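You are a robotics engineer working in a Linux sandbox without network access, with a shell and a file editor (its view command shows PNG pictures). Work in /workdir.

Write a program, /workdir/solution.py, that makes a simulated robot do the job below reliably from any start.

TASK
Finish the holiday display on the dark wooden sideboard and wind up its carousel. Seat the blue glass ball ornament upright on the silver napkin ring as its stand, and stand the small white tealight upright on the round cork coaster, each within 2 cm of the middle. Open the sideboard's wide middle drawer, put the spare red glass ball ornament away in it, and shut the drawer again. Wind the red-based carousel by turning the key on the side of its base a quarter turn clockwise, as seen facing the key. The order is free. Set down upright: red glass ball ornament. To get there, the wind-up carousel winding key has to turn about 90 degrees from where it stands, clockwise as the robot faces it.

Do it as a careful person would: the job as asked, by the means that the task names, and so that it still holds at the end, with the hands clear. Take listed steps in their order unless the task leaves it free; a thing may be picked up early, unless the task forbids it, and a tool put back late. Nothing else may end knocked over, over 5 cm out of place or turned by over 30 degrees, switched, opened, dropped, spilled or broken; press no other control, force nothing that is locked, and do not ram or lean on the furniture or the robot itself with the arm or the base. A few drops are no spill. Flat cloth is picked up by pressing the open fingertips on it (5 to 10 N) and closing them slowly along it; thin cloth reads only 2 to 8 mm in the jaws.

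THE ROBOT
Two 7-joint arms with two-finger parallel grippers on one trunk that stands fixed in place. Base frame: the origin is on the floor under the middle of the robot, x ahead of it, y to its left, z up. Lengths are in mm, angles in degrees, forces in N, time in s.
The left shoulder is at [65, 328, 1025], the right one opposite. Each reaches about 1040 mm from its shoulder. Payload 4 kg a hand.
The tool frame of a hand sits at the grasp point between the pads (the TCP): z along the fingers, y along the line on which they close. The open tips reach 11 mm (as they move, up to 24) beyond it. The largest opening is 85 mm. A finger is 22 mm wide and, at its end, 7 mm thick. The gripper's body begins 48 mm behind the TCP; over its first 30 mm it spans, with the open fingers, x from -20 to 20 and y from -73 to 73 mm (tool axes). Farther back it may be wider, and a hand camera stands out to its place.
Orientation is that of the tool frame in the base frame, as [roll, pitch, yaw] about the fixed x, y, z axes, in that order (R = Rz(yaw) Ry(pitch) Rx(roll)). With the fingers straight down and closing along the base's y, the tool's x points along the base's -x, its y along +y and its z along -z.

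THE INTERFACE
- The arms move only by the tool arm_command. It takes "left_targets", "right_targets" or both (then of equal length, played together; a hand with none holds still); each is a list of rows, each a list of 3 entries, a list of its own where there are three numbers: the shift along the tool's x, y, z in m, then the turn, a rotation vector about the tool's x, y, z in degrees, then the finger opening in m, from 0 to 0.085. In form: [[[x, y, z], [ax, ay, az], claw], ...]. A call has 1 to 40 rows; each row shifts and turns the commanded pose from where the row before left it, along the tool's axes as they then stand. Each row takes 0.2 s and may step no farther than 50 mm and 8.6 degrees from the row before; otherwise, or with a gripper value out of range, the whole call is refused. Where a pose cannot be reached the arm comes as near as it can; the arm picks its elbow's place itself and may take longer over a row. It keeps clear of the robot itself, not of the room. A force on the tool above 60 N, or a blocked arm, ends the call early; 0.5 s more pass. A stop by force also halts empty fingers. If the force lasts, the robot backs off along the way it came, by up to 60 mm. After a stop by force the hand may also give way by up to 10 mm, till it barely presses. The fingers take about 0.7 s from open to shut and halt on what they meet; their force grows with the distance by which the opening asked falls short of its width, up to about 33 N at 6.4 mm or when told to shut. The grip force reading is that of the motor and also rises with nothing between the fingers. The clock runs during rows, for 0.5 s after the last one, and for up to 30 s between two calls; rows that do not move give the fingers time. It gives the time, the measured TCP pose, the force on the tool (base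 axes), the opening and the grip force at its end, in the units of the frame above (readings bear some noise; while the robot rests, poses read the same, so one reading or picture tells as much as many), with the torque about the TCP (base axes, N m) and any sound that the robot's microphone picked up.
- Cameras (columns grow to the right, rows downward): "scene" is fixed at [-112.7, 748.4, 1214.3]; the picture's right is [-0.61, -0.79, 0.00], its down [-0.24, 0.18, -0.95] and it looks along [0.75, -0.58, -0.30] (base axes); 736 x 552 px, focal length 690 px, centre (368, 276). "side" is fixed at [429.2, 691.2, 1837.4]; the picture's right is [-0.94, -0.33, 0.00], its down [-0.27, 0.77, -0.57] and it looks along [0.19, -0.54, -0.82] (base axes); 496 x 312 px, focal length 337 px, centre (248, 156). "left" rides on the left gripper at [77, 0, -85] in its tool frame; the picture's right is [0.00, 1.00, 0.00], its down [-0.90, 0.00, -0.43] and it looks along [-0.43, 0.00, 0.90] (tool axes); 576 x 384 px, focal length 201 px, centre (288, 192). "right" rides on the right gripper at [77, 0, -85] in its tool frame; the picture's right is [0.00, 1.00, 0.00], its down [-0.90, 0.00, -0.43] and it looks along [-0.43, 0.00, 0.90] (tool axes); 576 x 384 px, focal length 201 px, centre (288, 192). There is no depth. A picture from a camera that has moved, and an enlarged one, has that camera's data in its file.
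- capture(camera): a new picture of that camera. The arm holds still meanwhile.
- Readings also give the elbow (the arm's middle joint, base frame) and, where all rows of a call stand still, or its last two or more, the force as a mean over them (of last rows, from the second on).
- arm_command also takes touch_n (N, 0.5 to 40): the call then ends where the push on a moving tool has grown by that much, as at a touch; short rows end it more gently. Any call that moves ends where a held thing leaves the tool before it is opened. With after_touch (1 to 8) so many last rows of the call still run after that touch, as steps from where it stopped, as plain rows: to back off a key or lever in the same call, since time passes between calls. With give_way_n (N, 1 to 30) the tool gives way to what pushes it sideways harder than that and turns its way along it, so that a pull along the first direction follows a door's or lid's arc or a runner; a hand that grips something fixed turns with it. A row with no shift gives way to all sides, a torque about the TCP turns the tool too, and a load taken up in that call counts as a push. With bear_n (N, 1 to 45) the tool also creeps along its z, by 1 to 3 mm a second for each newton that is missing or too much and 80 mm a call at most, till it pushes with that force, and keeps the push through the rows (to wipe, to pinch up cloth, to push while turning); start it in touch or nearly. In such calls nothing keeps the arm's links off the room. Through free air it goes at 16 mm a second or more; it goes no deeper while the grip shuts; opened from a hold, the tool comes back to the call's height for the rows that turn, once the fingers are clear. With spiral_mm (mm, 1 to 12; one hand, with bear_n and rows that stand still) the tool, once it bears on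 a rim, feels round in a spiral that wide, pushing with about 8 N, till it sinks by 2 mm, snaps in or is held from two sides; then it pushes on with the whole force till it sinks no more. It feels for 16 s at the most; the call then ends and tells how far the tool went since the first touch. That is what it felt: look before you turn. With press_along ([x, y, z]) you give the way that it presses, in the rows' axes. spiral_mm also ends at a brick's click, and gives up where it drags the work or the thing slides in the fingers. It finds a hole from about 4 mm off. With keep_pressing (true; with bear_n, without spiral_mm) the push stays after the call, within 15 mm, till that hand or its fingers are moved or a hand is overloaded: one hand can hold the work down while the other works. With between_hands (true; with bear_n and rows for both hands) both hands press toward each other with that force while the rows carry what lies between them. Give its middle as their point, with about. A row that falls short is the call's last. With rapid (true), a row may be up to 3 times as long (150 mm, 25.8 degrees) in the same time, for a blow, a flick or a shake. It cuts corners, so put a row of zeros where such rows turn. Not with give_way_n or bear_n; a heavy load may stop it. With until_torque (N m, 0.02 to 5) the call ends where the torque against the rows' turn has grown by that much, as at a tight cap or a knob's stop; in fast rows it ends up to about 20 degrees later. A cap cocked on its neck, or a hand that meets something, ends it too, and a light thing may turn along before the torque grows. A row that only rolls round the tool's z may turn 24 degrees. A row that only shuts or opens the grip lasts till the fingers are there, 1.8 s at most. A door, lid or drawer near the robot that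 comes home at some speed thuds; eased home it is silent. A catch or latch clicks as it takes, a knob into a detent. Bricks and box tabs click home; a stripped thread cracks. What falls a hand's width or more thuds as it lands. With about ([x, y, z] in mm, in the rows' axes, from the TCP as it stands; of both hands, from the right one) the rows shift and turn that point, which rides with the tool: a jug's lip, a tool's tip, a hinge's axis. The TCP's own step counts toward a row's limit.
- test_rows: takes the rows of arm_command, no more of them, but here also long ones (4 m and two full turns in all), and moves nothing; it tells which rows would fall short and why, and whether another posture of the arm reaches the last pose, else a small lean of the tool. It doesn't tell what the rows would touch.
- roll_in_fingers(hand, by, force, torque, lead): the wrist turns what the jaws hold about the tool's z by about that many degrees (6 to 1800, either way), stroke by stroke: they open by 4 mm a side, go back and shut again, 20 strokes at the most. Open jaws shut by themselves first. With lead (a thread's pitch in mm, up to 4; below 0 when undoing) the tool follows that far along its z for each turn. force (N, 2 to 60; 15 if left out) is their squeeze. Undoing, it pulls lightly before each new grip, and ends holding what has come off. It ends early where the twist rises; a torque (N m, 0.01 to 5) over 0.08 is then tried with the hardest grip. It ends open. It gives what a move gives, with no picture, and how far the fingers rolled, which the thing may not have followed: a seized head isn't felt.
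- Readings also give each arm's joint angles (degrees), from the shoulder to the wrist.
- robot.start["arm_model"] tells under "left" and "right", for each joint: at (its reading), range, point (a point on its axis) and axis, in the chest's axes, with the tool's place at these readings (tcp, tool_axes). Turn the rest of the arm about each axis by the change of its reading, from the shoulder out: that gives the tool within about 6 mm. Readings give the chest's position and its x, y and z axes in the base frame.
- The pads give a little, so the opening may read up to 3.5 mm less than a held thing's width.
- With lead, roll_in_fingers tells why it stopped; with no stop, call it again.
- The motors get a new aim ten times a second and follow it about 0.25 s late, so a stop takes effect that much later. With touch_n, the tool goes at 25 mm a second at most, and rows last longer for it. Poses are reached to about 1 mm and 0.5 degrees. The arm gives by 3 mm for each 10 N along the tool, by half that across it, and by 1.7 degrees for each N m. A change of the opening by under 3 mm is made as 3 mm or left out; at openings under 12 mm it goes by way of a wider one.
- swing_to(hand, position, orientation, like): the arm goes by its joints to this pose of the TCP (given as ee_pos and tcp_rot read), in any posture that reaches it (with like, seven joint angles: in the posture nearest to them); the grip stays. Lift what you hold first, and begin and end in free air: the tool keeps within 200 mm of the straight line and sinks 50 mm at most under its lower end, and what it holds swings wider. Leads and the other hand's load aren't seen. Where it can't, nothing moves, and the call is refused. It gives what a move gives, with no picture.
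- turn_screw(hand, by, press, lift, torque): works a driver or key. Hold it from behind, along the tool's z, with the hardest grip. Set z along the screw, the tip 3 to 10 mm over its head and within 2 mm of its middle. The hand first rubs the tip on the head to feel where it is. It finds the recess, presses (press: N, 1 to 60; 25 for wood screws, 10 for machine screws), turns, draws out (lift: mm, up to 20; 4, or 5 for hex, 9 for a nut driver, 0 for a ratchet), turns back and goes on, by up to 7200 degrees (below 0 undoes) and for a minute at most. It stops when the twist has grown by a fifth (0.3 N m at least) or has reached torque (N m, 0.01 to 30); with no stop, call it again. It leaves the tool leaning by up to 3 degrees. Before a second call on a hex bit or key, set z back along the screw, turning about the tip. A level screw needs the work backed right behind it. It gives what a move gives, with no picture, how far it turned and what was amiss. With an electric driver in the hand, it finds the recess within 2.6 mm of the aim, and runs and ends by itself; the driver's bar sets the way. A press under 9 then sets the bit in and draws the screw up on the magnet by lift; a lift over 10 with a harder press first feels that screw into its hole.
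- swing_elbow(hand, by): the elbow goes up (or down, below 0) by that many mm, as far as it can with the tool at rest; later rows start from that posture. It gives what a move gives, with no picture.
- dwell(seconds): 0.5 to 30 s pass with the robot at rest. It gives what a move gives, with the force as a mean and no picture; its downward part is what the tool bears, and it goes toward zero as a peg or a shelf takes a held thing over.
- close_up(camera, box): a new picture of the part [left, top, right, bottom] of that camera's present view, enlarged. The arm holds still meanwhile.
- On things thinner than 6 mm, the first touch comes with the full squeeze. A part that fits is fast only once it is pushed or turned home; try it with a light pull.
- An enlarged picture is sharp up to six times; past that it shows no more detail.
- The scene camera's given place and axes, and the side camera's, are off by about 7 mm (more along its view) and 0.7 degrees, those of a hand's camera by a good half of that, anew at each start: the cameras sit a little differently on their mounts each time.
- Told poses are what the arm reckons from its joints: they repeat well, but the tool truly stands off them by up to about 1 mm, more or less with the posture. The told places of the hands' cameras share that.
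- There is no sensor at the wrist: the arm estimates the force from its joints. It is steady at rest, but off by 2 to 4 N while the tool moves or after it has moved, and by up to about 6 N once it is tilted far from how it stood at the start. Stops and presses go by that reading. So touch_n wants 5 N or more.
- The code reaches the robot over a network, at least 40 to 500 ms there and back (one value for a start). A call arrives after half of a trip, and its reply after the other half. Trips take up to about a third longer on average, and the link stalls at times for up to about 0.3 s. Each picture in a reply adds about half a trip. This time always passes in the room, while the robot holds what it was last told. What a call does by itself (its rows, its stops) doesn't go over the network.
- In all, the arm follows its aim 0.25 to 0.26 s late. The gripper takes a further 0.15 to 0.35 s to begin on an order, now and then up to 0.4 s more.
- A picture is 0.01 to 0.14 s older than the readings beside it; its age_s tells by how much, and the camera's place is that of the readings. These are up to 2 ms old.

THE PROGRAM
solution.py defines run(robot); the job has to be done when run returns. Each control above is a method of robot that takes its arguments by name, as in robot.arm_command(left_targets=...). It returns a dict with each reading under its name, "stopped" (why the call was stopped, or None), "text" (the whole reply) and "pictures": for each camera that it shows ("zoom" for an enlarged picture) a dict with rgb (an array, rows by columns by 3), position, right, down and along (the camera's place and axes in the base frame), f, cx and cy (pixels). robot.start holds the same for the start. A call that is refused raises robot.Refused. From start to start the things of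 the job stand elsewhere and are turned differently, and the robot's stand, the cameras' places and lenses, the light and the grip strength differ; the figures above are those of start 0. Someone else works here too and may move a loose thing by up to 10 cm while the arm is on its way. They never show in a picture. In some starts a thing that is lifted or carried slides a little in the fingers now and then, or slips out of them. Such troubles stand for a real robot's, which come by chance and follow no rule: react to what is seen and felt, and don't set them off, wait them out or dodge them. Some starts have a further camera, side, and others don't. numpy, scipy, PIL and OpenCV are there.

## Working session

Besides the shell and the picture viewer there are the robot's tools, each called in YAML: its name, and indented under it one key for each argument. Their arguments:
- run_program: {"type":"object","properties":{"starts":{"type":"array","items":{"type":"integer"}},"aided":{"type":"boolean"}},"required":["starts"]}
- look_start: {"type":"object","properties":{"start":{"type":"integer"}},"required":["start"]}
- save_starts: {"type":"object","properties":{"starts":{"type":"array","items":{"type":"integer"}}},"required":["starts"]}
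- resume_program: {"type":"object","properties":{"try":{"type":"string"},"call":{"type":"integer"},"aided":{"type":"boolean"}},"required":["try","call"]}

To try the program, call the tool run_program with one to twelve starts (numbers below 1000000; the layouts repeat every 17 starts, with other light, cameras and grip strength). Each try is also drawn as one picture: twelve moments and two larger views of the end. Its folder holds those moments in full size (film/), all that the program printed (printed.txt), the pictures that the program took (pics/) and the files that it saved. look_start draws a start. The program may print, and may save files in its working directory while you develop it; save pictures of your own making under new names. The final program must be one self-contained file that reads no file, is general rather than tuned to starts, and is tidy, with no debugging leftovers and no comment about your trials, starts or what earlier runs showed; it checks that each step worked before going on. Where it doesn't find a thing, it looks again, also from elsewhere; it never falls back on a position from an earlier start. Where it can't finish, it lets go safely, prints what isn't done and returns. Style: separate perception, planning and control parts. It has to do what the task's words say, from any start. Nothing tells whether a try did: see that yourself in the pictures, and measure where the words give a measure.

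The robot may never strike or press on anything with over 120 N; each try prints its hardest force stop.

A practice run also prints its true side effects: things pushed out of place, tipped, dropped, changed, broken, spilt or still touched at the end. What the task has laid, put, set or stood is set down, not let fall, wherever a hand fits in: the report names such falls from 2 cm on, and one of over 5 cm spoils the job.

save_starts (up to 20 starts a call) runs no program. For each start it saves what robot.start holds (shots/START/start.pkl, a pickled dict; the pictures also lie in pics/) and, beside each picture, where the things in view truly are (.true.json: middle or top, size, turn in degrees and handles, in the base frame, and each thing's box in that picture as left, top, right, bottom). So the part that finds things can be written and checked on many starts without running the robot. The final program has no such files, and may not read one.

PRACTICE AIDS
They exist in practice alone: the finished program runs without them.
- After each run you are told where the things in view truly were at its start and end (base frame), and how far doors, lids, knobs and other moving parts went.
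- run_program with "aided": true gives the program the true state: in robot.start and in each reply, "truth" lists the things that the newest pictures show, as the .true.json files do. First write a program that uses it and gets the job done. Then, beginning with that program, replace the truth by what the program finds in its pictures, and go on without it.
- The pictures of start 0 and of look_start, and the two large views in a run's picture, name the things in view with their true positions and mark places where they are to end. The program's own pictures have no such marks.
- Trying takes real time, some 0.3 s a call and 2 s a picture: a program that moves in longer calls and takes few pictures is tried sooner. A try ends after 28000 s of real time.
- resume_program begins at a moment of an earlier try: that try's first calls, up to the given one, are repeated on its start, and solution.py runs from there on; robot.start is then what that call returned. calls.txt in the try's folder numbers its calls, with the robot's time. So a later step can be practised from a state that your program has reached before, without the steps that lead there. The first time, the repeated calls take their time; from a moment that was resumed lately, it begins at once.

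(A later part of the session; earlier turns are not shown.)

```bash
cd /workdir && cat src/20_model.py src/24_plan.py src/30_control.py
```

```text
# ======================================================================================
# Planning
# ======================================================================================

# ---- the robot and what is in its way

WIDE_OPEN = 85.0
EYE = np.array([77.0, 0.0, -85.0])       # a hand's camera, in its tool frame
PAD_HALF_WIDTH, PAD_THICKNESS = 11.0, 6.5


def hand_axes(yaw, pitch, roll=0.0):
    """Axes of a hand that leans `pitch` from straight down toward `yaw`, its camera on top."""
    return turn(UP, yaw) @ turn([0, 1, 0], 180 - pitch) @ turn(UP, 180 + roll)


def fingertip(gap):
    """How far the tips reach beyond the TCP."""
    return np.interp(gap, [0, 22, 60, 85], [24, 23.4, 19, 11.25])


def hand_spheres(gap):
    """A hand as spheres (x, y, z, radius) in its tool frame."""
    half, tip = gap / 2, fingertip(gap)
    finger = [(x, half + 3.3, tip - 3.5, 4) for x in (-7.5, 0, 7.5)]
    finger += [(x, half + 6, tip - back, 7) for x in (-4.5, 4.5) for back in (13, 23, 33)]
    finger += [sphere for x in (-1, 1) for sphere in
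               ((5 * x, half + 15, tip - 45, 13), (9 * x, half / 2 + 40, -52, 13), (9 * x, 60, -70, 14))]
    finger += [(0, 48, -68, 20), (0, 20, -68, 22), (0, 48, -92, 22), (55, 25, -150, 25)]
    body = [(-38, 0, -100, 22), (81, 0, -100, 22), (52, 0, -112, 20), (0, 0, -120, 42),
            (0, 0, -160, 48), (0, 0, -210, 55), (0, 0, -260, 55), (0, 0, -310, 60)]
    return np.concatenate([finger, np.array(finger) * [1, -1, 1, 1], body])


def spheres_at(poses, spheres):
    return np.concatenate([np.c_[pose.apply(spheres[:, :3]), spheres[:, 3]] for pose in poses])


def way_through(poses, shift=25.0, angle=8.0):
    return poses[:1] + [step for a, b in itertools.pairwise(poses) for step in a.steps_to(b, shift, angle)]


class Limb:
    """Kinematics of one arm."""

    def __init__(self, start, side):
        model = start["arm_model"][side]
        chest = Pose(np.array(start["chest position"]), np.array(start["chest axes"]).T)
        self.limits = np.array(model["range"], float)
        self.tool = Pose(chest.apply(model["tcp"]), chest.R @ np.array(model["tool_axes"]).T)
        self.points, self.axes = chest.apply(model["point"]), unit(model["axis"]) @ chest.R.T
        self.tool, self.points, self.axes = self.forward(-np.array(model["at"]))
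        self.shoulder = at_height(self.points[0], self.points[1, 2])
        self.upper, self.fore, self.hand = np.diff([*self.points[1::2, 2], self.tool.p[2]])

    def forward(self, joints):
        """The tool's pose, and a point on and the direction of each joint's axis."""
        moved, points, axes = Pose(np.zeros(3), np.eye(3)), [], []
        for point, axis, angle in zip(self.points, self.axes, joints):
            points.append(moved.apply(point))
            axes.append(moved.R @ axis)
            R = moved.R @ turn(axis, angle)
            moved = Pose(points[-1] - R @ point, R)
        return Pose(moved.apply(self.tool.p), moved.R @ self.tool.R), np.array(points), np.array(axes)

    def stretch(self, poses):
        """From 0, where the wrist is at an easy distance in all poses, to 1, where it is out of reach."""
        distances = [np.linalg.norm(pose.backed(self.hand).p - self.shoulder) for pose in poses]
        full = self.upper + self.fore
        return max(ramp(max(distances), full - 90, full - 12), ramp(min(distances), 330, 262))

    def margin(self, postures):
        return np.minimum(postures - self.limits[:, 0], self.limits[:, 1] - postures).min()

    def postures(self, pose, swivel):
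        """Joint angles that reach a pose with the elbow swung `swivel` from its highest place."""
        def both_ways(R):
            a, b, c = Rotation.from_matrix(R).as_euler("ZYZ", degrees=True)
            return (a, b, c), (a + 180, -b, c + 180)

        to_wrist = pose.backed(self.hand).p - self.shoulder
        distance, along = np.linalg.norm(to_wrist), unit(to_wrist)
        foot = (self.upper ** 2 - self.fore ** 2 + distance ** 2) / (2 * distance)
        if abs(foot) >= self.upper:
            return []
        outward = turn(along, swivel) @ unit(UP - along * along[2])
        to_elbow = foot * along + np.sqrt(self.upper ** 2 - foot ** 2) * outward
        upper, fore = unit(to_elbow), unit(to_wrist - to_elbow)
        hinge = unit(np.cross(upper, fore))
        upper_axes, fore_axes = (np.column_stack([np.cross(hinge, z), hinge, z]) for z in (upper, fore))
        found = [(np.r_[first, angle_between(upper, fore), last] * np.sign(self.axes.sum(axis=1)) + 180) % 360 - 180
                 for first in both_ways(upper_axes) for last in both_ways(fore_axes.T @ pose.R @ self.tool.R.T)]
        return [joints for joints in found if self.margin(joints) > 3 and abs(joints[2]) <= 90]

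    def follow(self, joints, poses):
        """The postures along a way, when the joints move as little as they can."""
        postures = []
        for pose in poses:
            for _ in range(2):
                tool, points, axes = self.forward(joints)
                error = np.r_[(pose.p - tool.p) / 1000, tool.R @ np.radians(tool.rotation_to(pose))]
                jacobian = np.vstack([np.cross(axes, tool.p - points).T / 1000, axes.T])
                step = jacobian.T @ np.linalg.solve(jacobian @ jacobian.T + 1e-5 * np.eye(6), error)
                joints = joints + np.degrees(step)
            postures.append(joints)
        return np.array(postures)

    def link_spheres(self, joints):
        tool, _, axes = self.forward(joints)
        wrist = tool.backed(self.hand).p
        elbow = self.shoulder + self.upper * axes[2] * np.sign(self.axes[2, 2])
        centres = np.concatenate([np.linspace(self.shoulder, elbow, 6)[3:], np.linspace(elbow, wrist, 6)[1:]])
        return np.c_[centres, np.full(len(centres), 60.0)]

    def spheres(self, joints, gap):
        return np.concatenate([self.link_spheres(joints), spheres_at([self.forward(joints)[0]], hand_spheres(gap))])


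class Obstacles:
    """Everything that an arm has to keep clear of."""
    # The robot's own platform, mast and two arm bases
    ROBOT = np.array([[(-300, -472, 0), (160, 472, 740)], [(-90, -30, 0), (-15, 30, 1900)],
                      [(15, 285, 0), (105, 375, 1025)], [(15, -375, 0), (105, -285, 1025)]], float)

    def __init__(self, scene, without=(), other_arm=None):
        self.board, self.other_arm = scene.board, other_arm
        self.boxes = np.array(self._furniture(scene), float)
        self.cylinders = [(*place[:2], place[2] - kind.level + kind.height, kind.radius)
                          for kind, place in scene.places.items() if kind not in without]
        if scene.carousel is not None:
            self.cylinders.append((*scene.carousel[:2], TOP + CAROUSEL_HEIGHT, CAROUSEL_RADIUS))
            if Key not in without:
                self.cylinders.append((*Key(scene.carousel, scene.board.yaw, 0).point(100)[:2], TOP + 48, 32))
        self.clutter = KDTree(np.zeros((0, 3)) if scene.clutter is None else scene.clutter)

    @staticmethod
    def _furniture(scene):
        inner, outer, foot = DRAWER_HALF_WIDTH, DRAWER_HALF_WIDTH + DRAWER_WALL, DRAWER_FACE[0, 2]
        drawer = [DRAWER_FACE, [PULL - (3, 32, 4), PULL + (FRONT, 32, 14)],
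                  [(FRONT, -outer, foot), (FREE_DEPTH, outer, DRAWER_FLOOR)],
                  [(FRONT, -outer, foot), (DRAWER_FRONT, outer, DRAWER_RIM)],
                  [(FRONT, inner, foot), (FREE_DEPTH, outer, DRAWER_RIM)],
                  [(FRONT, -outer, foot), (FREE_DEPTH, -inner, DRAWER_RIM)]]
        boxes = [[(0, -HALF_LENGTH, TOP - 25), (900, HALF_LENGTH, TOP)],
                 [(FRONT, -HALF_LENGTH, 0), (900, HALF_LENGTH, TOP)],
                 [(FREE_DEPTH, -2000, 0), (900, 2000, 2500)],
                 *(np.array(drawer) - [scene.opening, 0, 0])]
        if scene.clutter is None:
            boxes.append([(50, -HALF_LENGTH, 0), (900, HALF_LENGTH, TOP + CAROUSEL_HEIGHT)])
        return boxes

    @staticmethod
    def _from_boxes(points, boxes):
        beyond = np.maximum(boxes[:, 0] - points[:, None], points[:, None] - boxes[:, 1])
        return np.linalg.norm(np.maximum(beyond, 0), axis=2).min(axis=1)

    def clearance(self, spheres, pads_may_touch=False):
        """The least gap between some spheres and any obstacle."""
        centres, radii = spheres[:, :3], spheres[:, 3]
        gaps = [self._from_boxes(self.board.local(centres), self.boxes),
                self._from_boxes(centres, self.ROBOT) + 15,
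                self.clutter.query(centres, distance_upper_bound=130)[0] - 12]
        if pads_may_touch:
            gaps[0][radii < 8] = np.inf
        if self.other_arm is not None:
            gaps.append((cdist(centres, self.other_arm[:, :3]) - self.other_arm[:, 3]).min(axis=1))
        for x, y, top, radius in self.cylinders:
            gaps.append(np.hypot(np.maximum(flat_distance(centres, (x, y, 0)) - radius, 0),
                                 np.maximum(centres[:, 2] - top, 0)))
        return (np.min(gaps, axis=0) - radii).min()


# ---- plans

HOVER, LIFT, PULL_STANDOFF = 80.0, 16.0, 35.0
PULL_GAP, KEY_GAP = 22.0, 50.0
REST = {"left": Pose(np.array([400.0, 460.0, 1250.0]), hand_axes(0, 30)),
        "right": Pose(np.array([400.0, -380.0, 1250.0]), hand_axes(0, 30))}


@dataclass
class Plan:
    """Poses for one hand to go through in straight lines, and the arm's posture at the first."""
    side: str
    gap: float
    poses: list
    cost: float
    posture: np.ndarray = None


def open_gap(kind):
    return 2 * kind.radius + 17


def load_spheres(kind):
    """A hand together with the thing that it holds."""
    return np.vstack([hand_spheres(2 * kind.radius), [0, 0, 0 if kind.ball else 15, kind.radius]])


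def grasp_pose(kind, place, R):
    """A ball is held at its middle, a low thing with the pads' lowest corners just off the ground."""
    if kind.ball:
        return Pose(place - 1.5 * UP, R)
    tip = fingertip(2 * kind.radius)
    lowest = tip * R[2, 2] - PAD_HALF_WIDTH * abs(R[2, 0])
    return Pose(at_height(place - R @ [-3, 0, tip - 6], place[2] - kind.level + 2.5 - lowest), R)


def resting_tilt(tilt):
    return RESTING_TILTS[np.abs(np.subtract.outer(tilt, RESTING_TILTS)).argmin(axis=-1)]


def key_pose(key, R, angle, back=False):
    """The hand with a corner of its right pad behind the knob at an angle, or with its left pad
    ahead of it. The pad lies on top of the knob at first and slips round to its side."""
    radius, arm = 12.4, np.radians(angle)
    around = np.radians(np.interp(angle, [15, 75], [0, 90]))
    right = KEY_ARM * np.cos(arm) + radius * np.sin(around) - np.interp(angle, [0, 15], [4, 0])
    up = -KEY_ARM * np.sin(arm) + radius * np.cos(around) - np.interp(angle, [70, 85], [0, 3])
    if back:
        right += KEY_GAP - 2 * radius
    return Pose(key.point(114, right, up) - R @ [-PAD_HALF_WIDTH, KEY_GAP / 2, fingertip(KEY_GAP)], R)


def way_off_pull(grip, board, opening):
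    """From the drawer's pull back, and up into free air."""
    ready = grip.backed(PULL_STANDOFF)
    return [ready, ready.shifted(board.axes @ [min(opening - 100, 0), 0, 140])]


def cramped(clearance):
    """Cost of working this close to an obstacle."""
    return np.inf if clearance < 2 else 12 * ramp(clearance, 28, 0) ** 2


class Planner:
    """Chooses the hand, its poses and the arm's posture for each action. It moves nothing."""

    def __init__(self, scene, arms):
        self.scene, self.arms = scene, arms

    def _obstacles(self, side, scene=None):
        other = next(arm for arm in self.arms.values() if arm.side != side)
        resting = other.limb.postures(REST[other.side], 0)[0]
        return Obstacles(scene or self.scene, other_arm=other.limb.spheres(resting, WIDE_OPEN))

    def _drafts(self, gap, poses, cost):
        for arm in [arm for arm in self.arms.values() if arm.load] or self.arms.values():
            stretch = arm.limb.stretch(poses)
            if stretch < 1 and cost < np.inf:
                yield Plan(arm.side, gap, poses, cost + 3 * stretch ** 2 + 1.0 * arm.resting)

    @staticmethod
    def _strain(arm, joints, way, obstacles):
        """Cost of following a way from a posture: joints near their ends, a straight wrist, a long swing."""
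        postures = arm.limb.follow(joints, way)
        margin = arm.limb.margin(postures)
        links = np.concatenate([arm.limb.link_spheres(posture) for posture in postures[::2]])
        if margin < 2 or obstacles.clearance(links) < 20:
            return np.inf
        straight = ramp(np.abs(postures[:, 5]).min(), 24, 4) if len(way) > 1 else 0
        return 3 * ramp(margin, 14, 2) ** 2 + 3 * straight ** 2 + np.abs(joints - arm.joints).max() / 200

    def _complete(self, drafts, count=5, scene=None):
        """The best few of some drafts, each with the posture that suits it best."""
        obstacles = {side: self._obstacles(side, scene) for side in self.arms}
        plans = []
        for plan in itertools.islice(drafts, 40):
            arm, way = self.arms[plan.side], way_through(plan.poses, 60, 14)
            options = [(self._strain(arm, joints, way, obstacles[plan.side]) + (swivel / 55) ** 2, joints)
                       for swivel in span(45, 22.5) for joints in arm.limb.postures(way[0], swivel)]
            strain, plan.posture = min(options, key=lambda option: option[0], default=(np.inf, None))
            plan.cost += strain
            if strain < np.inf:
                plans.append(plan)
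            if len(plans) == count:
                break
        return by_cost(plans)

    def rest(self, side):
        for plan in self._complete([Plan(side, WIDE_OPEN, [REST[side]], 0.0)]):
            return plan
        raise Failed(f"the {side} arm has no room to rest")

    def views(self, target, radius, yaw, slope, distance):
        """Plans to see the surroundings of a target from about a distance, along a yaw and down a slope."""
        wanted = hand_axes(yaw, 90 - slope)[:, 2]
        spare = max(24 - np.degrees(np.arctan(radius / distance)), 0)
        drafts = []
        for aside, pitch in itertools.product(span(75, 15), range(12, 73, 6)):
            R = hand_axes(yaw + aside, pitch)
            for below, farther in itertools.product({6 - spare, 6, 6 + spare}, (1.0, 1.25, 1.6)):
                sightline = R @ turn([0, -1, 0], below)[:, 2]
                cost = (angle_between(sightline, wanted) / 14) ** 2 + (aside / 45) ** 2 + 4 * (farther - 1)
                drafts += self._drafts(WIDE_OPEN, [Pose(target - farther * distance * sightline - R @ EYE, R)], cost)
        obstacles, hand = Obstacles(self.scene), hand_spheres(WIDE_OPEN)
        return self._complete(draft for draft in by_cost(drafts)
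                              if obstacles.clearance(spheres_at(draft.poses, hand)) > 35)

    def pulls(self, opening):
        """Plans to pinch the drawer's pull from above and below, and to slide the drawer."""
        board = self.scene.board
        bar = board.base(PULL - [self.scene.opening, 0, 0])
< truncated lines 304-342 >
        """Plans to pick a thing up from above and to set it down at one of some places."""
        at_pick, at_put = (Obstacles(self.scene, without) for without in ([kind], [kind, stand]))
        drafts = []
        for pitch in range(25, 61, 5):
            picks = self._descents(kind, [self.scene.places[kind]], at_pick, pitch)
            puts = self._descents(kind, goals, at_put, pitch)
            for side in self.arms:
                best = [[end for end in options if end.side == side][:12] for options in (picks, puts)]
                pairs = [Plan(side, pick.gap, pick.poses + put.poses,
                              pick.cost + put.cost + ((pitch - 42) / 18) ** 2 + effort(pick.poses[0], put.poses[0]))
                         for pick, put in itertools.product(*best)]
                drafts += by_cost(pairs)[:3]
        return self._complete(by_cost(drafts), count=8)

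    def deliveries(self, kind, stand, R):
        """Plans to set a held thing on a stand, the hand leaning as with the axes R."""
        obstacles, pitch = Obstacles(self.scene, [kind, stand]), angle_between(R[:, 2], -UP)
        return self._complete(self._descents(kind, [self.scene.seat(kind, stand)], obstacles, pitch))

    def drawer_places(self, kind, spots):
        """Places for a thing over some spots in the open drawer: away from its walls and from the top's
        edge, and not far to carry."""
        if not len(spots):
            raise Failed("no room was seen in the drawer")
        x, y, _ = self.scene.board.local(spots).T
        room = np.min([-x, x - DRAWER_FRONT + self.scene.opening, DRAWER_HALF_WIDTH - np.abs(y)], axis=0)
        places = []
        for spot in spots[np.argsort(flat_distance(spots, self.scene.places[kind]) / 20 - room)]:
            if all(flat_distance(spot, place) > 18 for place in places):
                places.append(spot + kind.level * UP)
        return places[:8]

    def turning_spots(self, kind):
        """Where an ornament lies and, if that is on the top, a roomy spot near the front edge."""
        board, place = self.scene.board, self.scene.places[kind]
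        spots = board.base(lattice([65.0], board.local(place)[1] + span(200, 20), [TOP + kind.level]).reshape(-1, 3))
        rooms = np.minimum(self.scene.room_at(spots, but=kind), Obstacles(self.scene).clutter.query(spots)[0])
        best = np.argmax(np.minimum(rooms, 120) - flat_distance(spots, place) / 10)
        return [place] + [spots[best]] * bool(self.scene.ground(place) == TOP and rooms[best] > 2 * kind.radius)

    def rightings(self, kind, spots):
        """Plans to lift an ornament that lies tilted, turn it toward upright and set it down on one of some spots."""
        def ends(places):
            return [end for pitch, roll in itertools.product(range(0, 71, 7), span(36, 12))
                    for end in self._descents(kind, places, obstacles, pitch, roll)]

        obstacles, axis, drafts = Obstacles(self.scene, [kind]), self.scene.axes[kind], []
        picks, puts = ends([self.scene.places[kind]]), ends(spots)
        hands = np.array([put.poses[0].R for put in puts])
        for pick in picks:
            R = pick.poses[0].R
            tilts = angle_between(hands @ R.T @ axis, UP)
            costs = (np.array([put.cost if put.side == pick.side else np.inf for put in puts]) + pick.cost
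                     + tilts / 6 + ((tilts - resting_tilt(tilts)) / 5) ** 2 + np.sum((hands - R) ** 2, axis=(1, 2)))
            costs[tilts > self.scene.tilt(kind) - 15] = np.inf
            if abs(axis @ R[:, 1]) < 0.8 and costs.min() < np.inf:
                drafts.append(Plan(pick.side, pick.gap, pick.poses + puts[costs.argmin()].poses, costs.min()))
        return self._complete(by_cost(drafts), count=8)

    def carry(self, kind, start, end):
        """The lowest way, up, across and down, that takes a held thing clear of everything."""
        obstacles, load = Obstacles(self.scene, without=(kind,)), load_spheres(kind)
        lowest = max(start.p[2], end.p[2])
        ways = [[start.at_height(z), end.at_height(z)] for z in np.arange(lowest, max(lowest, TOP) + 150, 6)]
        rooms = np.array([obstacles.clearance(spheres_at(way_through(way, 15), load)) for way in ways])
        return ways[np.argmax(np.minimum(rooms, 10))] + [end]

    def settlings(self, arm, goal, tilt):
        """Poses that put a held thing on a place, as it is seen to sit in the fingers; those that also
        bring it back to a tilt come first."""
        kind = arm.load
        obstacles, hand = Obstacles(self.scene, without=(kind,)), hand_spheres(open_gap(kind))
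        held, off = arm.pose.inverse(self.scene.places[kind]), self.scene.tilt(kind) - tilt
        for share in (1.0, 0.5) if 4 < abs(off) < 30 else ():
            R = turn(unit(np.cross(self.scene.axes[kind], UP)), share * np.clip(off, -15, 15)) @ arm.pose.R
            pose = Pose(goal - R @ held, R)
            if obstacles.clearance(spheres_at(way_through([pose, pose.shifted(HOVER * UP)]), hand)) > 0:
                yield pose
        yield Pose(goal - arm.pose.R @ held, arm.pose.R)

    def peek(self, arm, stand, over):
        """A pose near `over` from which the camera sees enough of a stand past the thing in the hand."""
        obstacles, load = Obstacles(self.scene, without=(arm.load,)), load_spheres(arm.load)
        rim = self.scene.places[stand] + circle(stand.rims[0], UP, 24)[:, 0]

        def cost(pose):
            rays, centres = unit(pose.inverse(rim) - EYE), load[:, :3] - EYE
            behind = np.linalg.norm(np.cross(rays[:, None], centres), axis=2) < 1.1 * load[:, 3] + 2
            hidden = (behind & (rays @ centres.T > 30)).any(axis=1) | (rays[:, 2] < 0.7)
            return (30 * ramp(hidden.mean(), 0.3, 0.7) + 8 * ramp(self.scene.board.local(pose.p)[0], 50, 0)
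                    + 60 * ramp(obstacles.clearance(spheres_at([pose], load)), 8, -4)
                    + 30 * arm.limb.stretch([pose]) ** 8
                    + (flat_distance(arm.pose.p, pose.p) + 3 * np.linalg.norm(pose.p - over.p)) / 100)

        return min((over.shifted(offset + rise * UP) for radius in (25, 40, 55, 70, 90) for rise in (0, 50)
                    for offset in circle(radius, UP, 18)[:, 0]), key=cost)

    def route(self, arm, goal, refused=()):
        """Postures through which an arm can swing to a posture, that one included, without some refused swings."""
        limb, start, obstacles = arm.limb, arm.joints, self._obstacles(arm.side)
        ends = [limb.forward(posture)[0].p for posture in (start, goal)]
        end_rooms = [obstacles.clearance(limb.spheres(posture, arm.gap)) for posture in (start, goal)]

        def nearest(pose, joints):
            found = [posture for swivel in span(45, 15) for posture in limb.postures(pose, swivel)]
            return sorted(found, key=lambda posture: np.linalg.norm(posture - joints))[:1]

        def above(joints):
            pose = limb.forward(joints)[0]
            return [nearest(pose.at_height(z).shifted(-back * self.scene.board.axes[:, 0]), joints)
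                    for z, back in ((pose.p[2] + 80, 0), (TOP + 170, 0), (TOP + 300, 0), (TOP + 300, 80))
                    if z > pose.p[2]]

        def room_along(postures):
            """The least clearance on a swing, but for what it cannot help near the route's two ends."""
            rooms = np.array([obstacles.clearance(limb.spheres(posture, arm.gap)) for posture in postures])
            track = np.array([limb.forward(posture)[0].p for posture in postures])
            astray = cdist(track, np.linspace(track[0], track[-1], 20)).min(axis=1).max()
            if astray > 185 or track[:, 2].min() < track[[0, -1], 2].min() - 42:
                return -np.inf
            return rooms[rooms < (cdist(track, ends) / 5 + end_rooms - 3).min(axis=1)].min(initial=np.inf)

        @functools.cache
        def room(first, second):
            if any(np.abs(np.r_[first, second] - swing).max() < 8 for swing in refused):
                return -np.inf
            return room_along(np.linspace(first, second, 4 + int(np.abs(np.subtract(first, second)).max() / 4)))

        def leg(first, second, wanted):
            """One swing or, where that bulges too far, two shorter ones."""
            if room(first, second) >= wanted:
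                return [second]
            middle = np.mean([first, second], axis=0)
            a, b, halfway = (limb.forward(posture)[0] for posture in (first, second, middle))
            for between in map(tuple, [middle] + nearest(Pose((a.p + b.p) / 2, halfway.R), middle)):
                if room(first, between) >= wanted and room(between, second) >= wanted:
                    return [between, second]
            return []

        options = [[start] + first + middle + last + [goal] for first in [[]] + above(start)
                   for middle in ([], nearest(REST[arm.side], np.zeros(7))) for last in [[]] + above(goal)]
        options.sort(key=lambda stops: sum(25 + np.abs(np.diff(stops, axis=0)).max(axis=1)))
        for wanted, stops in itertools.product((35, 25, 15), options):
            pairs = list(itertools.pairwise(map(tuple, stops)))
            if all(leg(*pair, wanted) for pair in pairs):
                return [np.array(posture) for pair in pairs for posture in leg(*pair, wanted)]
        raise Failed(f"there is no clear way for the {arm.side} arm")


def by_cost(plans):
    return sorted(plans, key=lambda plan: plan.cost)


def effort(start, end):
    return np.linalg.norm(end.p - start.p) / 400 + (np.linalg.norm(start.rotation_to(end)) / 80) ** 2


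# ======================================================================================
# Control
# ======================================================================================

class Arm:
    """One arm with its fingers and its camera."""
    MOST_ROWS = 40

    def __init__(self, robot, side):
        self.robot, self.side, self.reading = robot, side, robot.start
        self.limb = Limb(robot.start, side)
        self.gap, self.load, self.resting = WIDE_OPEN, None, False
        self.mount_error = np.zeros(6)
        self._camera = View(robot.start["pictures"][side])
        self._camera.position, self._camera.axes = (self.pose.inverse(self._camera.position),
                                                    self.pose.R.T @ self._camera.axes)
        knuckles = lattice([14], [-54, -50, -46, 46, 50, 54], np.arange(-52, -32)).reshape(-1, 3)
        self.gains = white_balance(self._camera.read(self._camera.rgb, knuckles), HAND_TINT)

    def _read(self, name):
        return np.array(self.reading[f"{self.side}_{name}"], float)

    @property
    def pose(self):
        return Pose(self._read("ee_pos"), Rotation.from_euler("xyz", self._read("tcp_rot"), degrees=True).as_matrix())

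    @property
    def joints(self):
        return self._read("joint angles")

    @property
    def opening(self):
        return float(self._read("finger_gap"))

    @property
    def squeeze(self):
        return float(self._read("finger_force"))

    @property
    def holds(self):
        return self.squeeze > 3 and self.opening > self.gap + 1.2

    def _call(self, control, **arguments):
        try:
            self.reading = {**self.reading, **getattr(self.robot, control)(**arguments)}
        except self.robot.Refused as refusal:
            raise Refused(f"{control} was refused: {refusal}") from refusal
        return self.reading

    def _rows(self, poses, shift, angle):
        return [[(a.inverse(b.p) / 1000).tolist(), a.rotation_to(b).tolist(), self.gap / 1000]
                for a, b in itertools.pairwise(way_through([self.pose] + poses, shift, angle))]

    def _play(self, rows, **options):
        """Run rows; False if they were stopped."""
        for first in range(0, len(rows), self.MOST_ROWS):
            targets = {f"{self.side}_targets": rows[first:first + self.MOST_ROWS]}
            if self._call("arm_command", **targets, **options)["stopped"]:
                return False
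        return True

    def can_follow(self, poses):
        rows = self._rows(poses, 100, 30)[:self.MOST_ROWS]
        return not rows or "fall short" not in self.robot.test_rows(**{f"{self.side}_targets": rows})["text"]

    def feel(self, poses, shift, **options):
        """Go through poses as far as the options allow; True if nothing ended the move early."""
        return self._play(self._rows(poses, shift, 5.0), **options)

    def move(self, poses, shift=16.0, **options):
        if not self.feel(poses, shift, **options):
            raise Failed(f"the {self.side} hand was {self.reading['stopped']}")
        if np.linalg.norm(self.pose.p - poses[-1].p) > 6:
            raise Failed(f"the {self.side} hand fell short of its aim")

    def grip(self, gap):
        if gap != self.gap:
            self.gap = gap
            self._play([[[0, 0, 0], [0, 0, 0], gap / 1000]])

    def swing(self, posture, pose=None):
        pose = pose or self.limb.forward(posture)[0]
        self.resting = False
        self._call("swing_to", hand=self.side, position=pose.p.tolist(), like=posture.tolist(),
                   orientation=Rotation.from_matrix(pose.R).as_euler("xyz", degrees=True).tolist())
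        if self.reading["stopped"]:
            raise Failed(f"the {self.side} arm's swing ended early: {self.reading['stopped']}")

    def calibrate(self):
        """Find how the camera sits on its mount, from the look of the open fingers."""
        picture = self._call("close_up", camera=self.side, box=[153, 180, 423, 360])["pictures"]["zoom"]
        error, match = find_mount_error(View(picture), self.pose, self.opening)
        if match > 0.5:
            self.mount_error = error

    def faces(self, target):
        """Whether a point is in the camera's view."""
        return bool(self._camera.sees(self.pose.inverse(target)))

    def look(self, target=None, radius=None, at_load=False):
        """A view from the hand's camera: all of it, or the surroundings of a target enlarged."""
        if target is None:
            picture = self._call("capture", camera=self.side)["pictures"][self.side]
        else:
            point, size = self.pose.inverse(target) - self.mount_error[:3], np.array(self._camera.rgb.shape[1::-1])
            half = size * min(radius * self._camera.scale(point) / size[1], 0.5)
            middle = np.clip(self._camera.project(point), half, size - half)
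            box = np.r_[middle - half, middle + half].tolist()
            picture = self._call("close_up", camera=self.side, box=box)["pictures"]["zoom"]
        view, R = View(picture, self.gains), self.pose.R
        view.position += R @ self.mount_error[:3]
        view.axes = R @ turn(self.mount_error[3:], 1) @ R.T @ view.axes
        hand = load_spheres(self.load) if self.load and not at_load else hand_spheres(self.opening)
        view.hide_behind(spheres_at([self.pose], hand))
        return view
```

```bash
cd /workdir && cat src/40_job.py
```

```text
# ======================================================================================
# The job
# ======================================================================================

SURE = 0.36                  # least score of a sighting in a close-up
DRAWER_TRAVEL, OPEN_ENOUGH, SHUT = 240.0, 210.0, 4.0
QUARTER_TURN, KEY_LEEWAY = 90.0, 10.0
ATTEMPTS = 4
# Where to look over the top: how far left of the robot, and turned by how much
LOOKOUTS = ((190, 0), (0, -25), (380, 25), (190, 45), (190, -45), (-200, 0), (620, 0))


class Worker:
    """Moves the arms about, looks for things and handles them."""

    def __init__(self, robot):
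        self.robot = robot
        self.arms = {side: Arm(robot, side) for side in ("left", "right")}
        self.scene = Scene(self._find_sideboard())
        self.planner = Planner(self.scene, self.arms)
        self.on_top = list(KINDS)

    # ---- getting about

    def _travel(self, plan):
        """Swing an arm to the start of a plan; where the robot refuses a swing, go another way."""
        arm, refused = self.arms[plan.side], []
        while np.linalg.norm(arm.pose.p - plan.poses[0].p) > 2 or np.abs(arm.joints - plan.posture).max() > 10:
            route = self.planner.route(arm, plan.posture, refused)
            try:
                for posture in route:
                    arm.swing(posture, plan.poses[0] if posture is route[-1] else None)
                break
            except Refused:
                refused.append(np.r_[arm.joints, posture])
                if len(refused) == ATTEMPTS:
                    raise
        if not arm.load:
            arm.grip(plan.gap)

    def rest(self, but=None):
        for side, arm in self.arms.items():
            if side != but and not arm.resting:
                self._travel(self.planner.rest(side))
                arm.resting = True
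                if not arm.mount_error.any():
                    arm.calibrate()

    def begin(self, plans):
        """Bring an arm to the start of the first of some plans that it can follow."""
        trouble = Failed("no hand can get there")
        for plan in plans:
            self.rest(but=plan.side)
            try:
                self._travel(plan)
            except Failed as failure:
                trouble = failure
                continue
            if self.arms[plan.side].can_follow(plan.poses[1:]):
                return self.arms[plan.side], plan.poses
        raise trouble

    def face(self, target, radius, aside, slope, distance):
        """Bring a hand's camera to where it sees a target. Gives that arm."""
        return self.begin(self.planner.views(target, radius, self.scene.board.yaw + aside, slope, distance))[0]

    # ---- looking

    def _find_sideboard(self):
        pictures = self.robot.start["pictures"]
        views = [room_view(pictures["scene"])] + [View(pictures[side], arm.gains) for side, arm in self.arms.items()]
        board, score = find_sideboard(views)
        for arm in self.arms.values():
            if score < 1.0:
                arm.move([Pose(arm.pose.p + 40 * UP, turn([0, -1, 0], 20) @ arm.pose.R)])
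                views += [arm.look(), room_view(self.robot.capture(camera="scene")["pictures"]["scene"])]
                board, score = find_sideboard(views)
        if score < 1.0:
            raise Failed("the sideboard was not found")
        return board

    def recognise(self, arm, kind, near, reach=10.0, anew=False):
        """Check in a close-up that a thing is near a place, and note where exactly it is."""
        if not arm.faces(near):
            return False
        view = arm.look(near, 1.5 * kind.radius + 25, at_load=kind is arm.load)
        seen = sight(view, kind, near, reach)
        if seen.score * (looks_like(view, kind, seen.place) if anew else 1) < SURE:
            return False
        self.scene.places[kind] = seen.place
        self.scene.axes[kind] = find_axis(view, seen.place) if kind.ball else UP
        return True

    def still_there(self, arm, kind):
        return kind in self.scene.places and self.recognise(arm, kind, self.scene.places[kind])

    def _lookouts(self):
        board = self.scene.board
        for left, aside in LOOKOUTS:
            y = np.clip(board.local(np.zeros(3))[1] + left, -450, 450)
            try:
                yield self.face(board.base([190, y, TOP]), 200, aside, 60, 420), y
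            except Failed:
                continue

    def _top_grid(self, y, reach, step=SEARCH_STEP):
        return self.scene.board.base(lattice(np.arange(4, 360, step), y + span(reach, step), [TOP])[:, :, 0])

    def find_anew(self, arm, kind, views, grid):
        """Search some views for a thing among a grid of places, and check the likeliest in close-ups."""
        ring = self.scene.places.get(RING) if kind is TEALIGHT else None
        found = [seen for view in views for seen in search(view, kind, grid + kind.level * UP)
                 if ring is None or flat_distance(seen.place, ring) > RING.radius]
        found.sort(key=lambda seen: -seen.score)
        return any(self.recognise(arm, kind, self.scene.resting_place(kind, seen.place), anew=True)
                   for seen in found[:3])

    def survey(self, needed):
        """Bring the places of the things on the top up to date; look on until the needed ones are seen."""
        scene, seen = self.scene, set()

        def missing():
            for kind in self.on_top:
                covered = kind is RING and BLUE in seen and scene.places[BLUE][2] > TOP + BLUE.level + SEAT[RING] - 1
                if not (kind in seen or kind is arm.load or covered):
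                    yield kind

        for arm, y in self._lookouts():
            seen.update(kind for kind in missing() if self.still_there(arm, kind))
            tiles = [arm.look(scene.board.base([160, y + side, TOP]), 165) for side in (-140, 140) if any(missing())]
            seen.update(kind for kind in missing() if self.find_anew(arm, kind, tiles, self._top_grid(y, 380)))
            scene.sort_out_clutter()
            if set(needed).isdisjoint(missing()):
                return
        raise Failed("not found: " + ", ".join(kind.name for kind in needed if kind not in seen))

    def map_top(self):
        """Find the carousel, and all else that is in the way on the top."""
        for arm, y in self._lookouts():
            view = arm.look()
            rough = sight_carousel(view, self._top_grid(y, 480, 5).reshape(-1, 3), 5)
            near = rough.place + lattice(span(30, 1.5), span(30, 1.5), [0]).reshape(-1, 3)
            seen = sight_carousel(arm.look(rough.place, 130), near, 1.5)
            if self.scene.clutter is None:
                arm.move([arm.pose.shifted(self.scene.board.axes @ [-25, 40, 0])])
                self.scene.clutter = find_clutter(self.scene.board, view, arm.look())
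            if seen.score > SURE:
                self.scene.carousel = seen.place
                break
        self.scene.sort_out_clutter()

    def find_key(self):
        if self.scene.carousel is None:
            self.map_top()
        if self.scene.carousel is None:
            raise Failed("the carousel was not found")
        guess = Key(self.scene.carousel, self.scene.board.yaw, 0)
        for aside in (0, -35, 35):
            view = self.face(guess.point(95), 55, aside, 45, 200).look(guess.point(95), 55)
            key, match = fit_key(view, guess, 22, np.arange(-135, 225, 4))
            if match > 0.35:
                self.scene.carousel = key.carousel
                return key
        raise Failed("the carousel's key was not found")

    def find_pull(self):
        target = self.scene.board.base(PULL + [10 - self.scene.opening, 0, 5])
        for aside, reach in ((0, 28), (-35, 50), (35, 100)):
            view = self.face(target, 32 + reach, aside, 38, 182 + reach).look(target, 42 + reach)
            seen = find_pull(view, self.scene.board, self.scene.opening, reach)
            if seen.score > SURE:
                return seen.place
        raise Failed("the drawer's pull was not found")

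    def measure_opening(self):
        self.scene.opening = -self.scene.board.local(self.find_pull())[0]
        return self.scene.opening

    def look_into_drawer(self):
        """Spots that have room for an ornament, and whether the red one is already in there."""
        board, opening = self.scene.board, self.scene.opening
        target = board.base([-0.45 * opening, 0, DRAWER_FLOOR])
        arm = self.face(target, 90, 0, 85, 400)
        view = arm.look(target, 210)
        floor = lattice(np.arange(DRAWER_FRONT - opening, 30, SEARCH_STEP),
                        span(DRAWER_HALF_WIDTH, SEARCH_STEP), [DRAWER_FLOOR])
        inside = RED in self.scene.places and self.scene.ground(self.scene.places[RED]) < TOP
        return (find_bare_floor(view, board, opening),
                inside and self.still_there(arm, RED) or self.find_anew(arm, RED, [view], board.base(floor[:, :, 0])))

    # ---- handling

    def slide_drawer(self, opening):
        """Pinch the pull and slide the drawer to an opening; to shut it, ease it home by touch."""
        arm, (_, ready, grip, *_) = self.begin(self.planner.pulls(opening))
        inward = self.scene.board.axes[:, 0]
        arm.move([ready], 22.0)
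        try:
            arm.feel([grip], 3.0, touch_n=6)
            arm.grip(0.0)
            if not arm.holds:
                raise Failed("the fingers missed the drawer's pull")
            shut_at = arm.pose.p + self.scene.opening * inward
            for aim, shift, force in ((opening, 5.0, 30),) if opening else ((12, 5.0, 30), (-4, 1.2, 12)):
                arm.feel([arm.pose.shifted((self.scene.opening - aim) * inward)], shift, touch_n=force, give_way_n=10)
                self.scene.opening = (shut_at - arm.pose.p) @ inward
        finally:
            arm.grip(PULL_GAP)
            arm.feel(way_off_pull(arm.pose, self.scene.board, self.scene.opening), 18.0)

    def push_key(self, key, goal):
        """Push the knob most of the way round, then look and push by turns."""
        arm, (_, first, _) = self.begin(self.planner.key_pushes(key, goal))
        pushed = goal - 14
        way = [key_pose(key, first.R, angle) for angle in np.linspace(min(key.angle, pushed) - 18, pushed, 20)]
        arm.move([way[0].shifted(30 * UP)])
        try:
            arm.move(way, 4.0, touch_n=20)
            for expected in (pushed, goal, goal, goal):
                seen, match = fit_key(arm.look(key.point(95), 55), key, 4, goal + span(60, 3))
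                short = goal - (seen.angle if match > 0.45 else expected)
                if -KEY_LEEWAY < short < 1:
                    break
                pushed += short + 5
                aim = min(pushed, goal + 25) if short > 0 else goal
                arm.move([key_pose(key, first.R, aim, back=short < 0)], 1.5, touch_n=20)
        finally:
            between = key_pose(key, first.R, goal).shifted(12 * first.R[:, 1]).at_height(arm.pose.p[2])
            arm.move([between, between.shifted(45 * UP), between.shifted(45 * UP).backed(40)], 10.0)

    def pick_up(self, arm, kind, R):
        """Come down on a thing in stages, seeing at each that it is still there, and grip it."""
        for height in (None, kind.height, kind.height / 2, 0):
            if height is not None:
                arm.move([grasp_pose(kind, self.scene.places[kind], R).shifted(height * UP)], 5.0, touch_n=8)
            if not self.still_there(arm, kind):
                raise Failed(f"the {kind.name} is no longer where it was seen")
        arm.grip(2 * kind.radius - 4)
        if arm.squeeze < 7:
            arm.grip(arm.gap - 3)
        if not arm.holds:
            raise Failed(f"the fingers closed without the {kind.name}")
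        arm.load = kind

    def carry(self, arm, end):
        arm.move(self.planner.carry(arm.load, arm.pose, end), 14.0)
        if not arm.holds:
            raise Failed(f"the {arm.load.name} has left the fingers")

    def approach(self, arm, stand, put):
        """Carry a thing up to its stand, and follow that if it has been moved. Gives the hand's axes."""
        for _ in range(ATTEMPTS):
            self.carry(arm, self.planner.peek(arm, stand, put.shifted(LIFT * UP)))
            if self.still_there(arm, stand):
                return put.R
            self.survey([stand])
            _, (_, put, _) = self.begin(self.planner.deliveries(arm.load, stand, put.R))
        raise Failed(f"the {stand.name} is no longer where it was seen")

    def lower(self, arm):
        """Lower a held thing until it is felt to stand: it meets something twice at one height."""
        kind, pose = arm.load, arm.pose
        lowest = grasp_pose(kind, (self.scene.ground(pose.p) + kind.level - 5) * UP, pose.R).p[2]
        for _ in range(ATTEMPTS):
            before = arm.pose.p[2]
            if arm.feel([pose.at_height(max(lowest, before - 45))], 1.4, touch_n=5) or before - arm.pose.p[2] < 2.5:
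                break

    def set_down(self, arm, goal, R, tilt):
        """Set a held thing on a place at a tilt, allowing for how it is seen to sit in the fingers."""
        kind, pose = arm.load, grasp_pose(arm.load, goal, R)
        self.carry(arm, pose.shifted(LIFT * UP))
        if self.recognise(arm, kind, goal + LIFT * UP, 14.0):
            pose = next((aim for aim in self.planner.settlings(arm, goal, tilt)
                         if arm.can_follow([aim.shifted(LIFT * UP)])), pose)
            arm.move([pose.shifted(LIFT * UP)])
        self.lower(arm)
        sunk = arm.pose.p[2] < pose.p[2] - 14
        self.scene.places[kind] = at_height(goal, self.scene.ground(goal) + kind.level) if sunk else goal

    @staticmethod
    def let_go(arm, kind):
        arm.grip(open_gap(kind))
        arm.load = None
        above = arm.pose.at_height(max(TOP + kind.level + HOVER + 10, arm.pose.p[2] + 20))
        arm.move([above if arm.can_follow([above]) else arm.pose.backed(HOVER).at_height(above.p[2])])

    def handle(self, kind, plans, goals, stand=None):
        """Pick a thing up and set it down by one of some plans. If that fails on the way, put it back."""
        arm, (_, pick, _, _, put, _) = self.begin(plans)
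        tilt = resting_tilt(angle_between(put.R @ pick.R.T @ self.scene.axes[kind], UP))
        try:
            self.pick_up(arm, kind, pick.R)
            R = self.approach(arm, stand, put) if stand else put.R
            goal = self.scene.seat(kind, stand) if stand else min(goals, key=lambda at: flat_distance(at, put.p))
            self.set_down(arm, goal, R, tilt)
        except (Failed, ValueError):
            if arm.load and arm.holds:
                with contextlib.suppress(Failed):
                    self.carry(arm, pick.shifted(LIFT * UP))
                self.lower(arm)
            raise
        finally:
            self.let_go(arm, kind)
        if not self.still_there(arm, kind):
            raise Failed(f"the {kind.name} is not seen where it was set down")
        return goal

    def transfer(self, kind, goals, stand=None):
        """Stand a thing upright at one of some places."""
        for _ in range(ATTEMPTS):
            if resting_tilt(self.scene.tilt(kind)) > 0:
                spots = self.planner.turning_spots(kind)
                self.handle(kind, self.planner.rightings(kind, spots), spots)
        goal = self.handle(kind, self.planner.transfers(kind, goals, stand), goals, stand)
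        if not self.scene.stands_at(kind, goal):
            raise Failed(f"the {kind.name} does not stand upright where it should")


class Job:
    """The steps of the task. Each one checks its own result and may be tried again."""

    def __init__(self, robot):
        self.worker = Worker(robot)
        self.scene = self.worker.scene
        self.key_goal, self.wound = None, False

    def get_bearings(self):
        self.worker.rest()
        with contextlib.suppress(Failed):
            self.worker.survey(KINDS)
        self.worker.map_top()
        self.scene.board.origin = at_height(self.worker.find_pull(), 0)

    def wind_carousel(self):
        if self.wound:
            return
        key = self.worker.find_key()
        if self.key_goal is None:
            if not 60 < key.angle + QUARTER_TURN < 135:
                raise Failed("the key stands where a finger cannot push it round")
            self.key_goal = key.angle + QUARTER_TURN
        if abs(self.key_goal - key.angle) > KEY_LEEWAY:
            self.worker.push_key(key, self.key_goal)
            key = self.worker.find_key()
        if abs(self.key_goal - key.angle) > KEY_LEEWAY:
            raise Failed(f"the key is {abs(self.key_goal - key.angle):.0f} degrees off its quarter turn")
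        self.wound = True

    def open_drawer(self):
        if self.scene.opening < SHUT or self.worker.measure_opening() < OPEN_ENOUGH:
            self.worker.slide_drawer(DRAWER_TRAVEL)
            if self.worker.measure_opening() < OPEN_ENOUGH:
                raise Failed("the drawer did not open far enough")

    def stow_red(self):
        if RED not in self.worker.on_top:
            return
        self.open_drawer()
        spots, inside = self.worker.look_into_drawer()
        if not inside:
            self.worker.survey([RED])
        if not inside or self.scene.tilt(RED) > OFF_UPRIGHT:
            self.worker.transfer(RED, self.worker.planner.drawer_places(RED, spots))
        self.worker.on_top.remove(RED)
        del self.scene.places[RED]

    def shut_drawer(self):
        if self.worker.measure_opening() > SHUT:
            self.worker.slide_drawer(0)
            if self.worker.measure_opening() > SHUT:
                raise Failed(f"the drawer stands {self.scene.opening:.0f} mm open")

    def stand_on(self, kind, stand):
        self.worker.survey([kind, stand])
        if not self.scene.stands_at(kind, self.scene.seat(kind, stand)):
            self.worker.transfer(kind, [self.scene.seat(kind, stand)], stand)

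    def do(self):
        """Go through the steps twice: the second round checks that all still holds, and makes up for
        what could not be done in the first. Gives the steps that are not done."""
        steps = {"wind the carousel": self.wind_carousel,
                 "put the red ornament into the drawer": self.stow_red,
                 "shut the drawer": self.shut_drawer,
                 "stand the tealight on the coaster": lambda: self.stand_on(TEALIGHT, COASTER),
                 "seat the blue ornament on the ring": lambda: self.stand_on(BLUE, RING)}
        undone = list(steps)
        if attempt("find the way about the sideboard", self.get_bearings):
            for _ in range(2):
                undone = [name for name, step in steps.items() if not attempt(name, step)]
        return undone + ["take the hands clear"] * (not attempt("take the hands clear", self.worker.rest))


def attempt(name, step):
    """Try a step a few times. A fit that a picture does not allow raises ValueError, and counts as a failure."""
    for _ in range(ATTEMPTS):
        try:
            step()
            return True
        except (Failed, ValueError) as failure:
            print(f"While trying to {name}: {failure}.")
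    return False


def run(robot):
    try:
        undone = Job(robot).do()
    except Failed as failure:
        undone = [f"the whole job, as {failure}"]
    print("Not done: " + "; ".join(undone) + "." if undone else "The job is done.")
```

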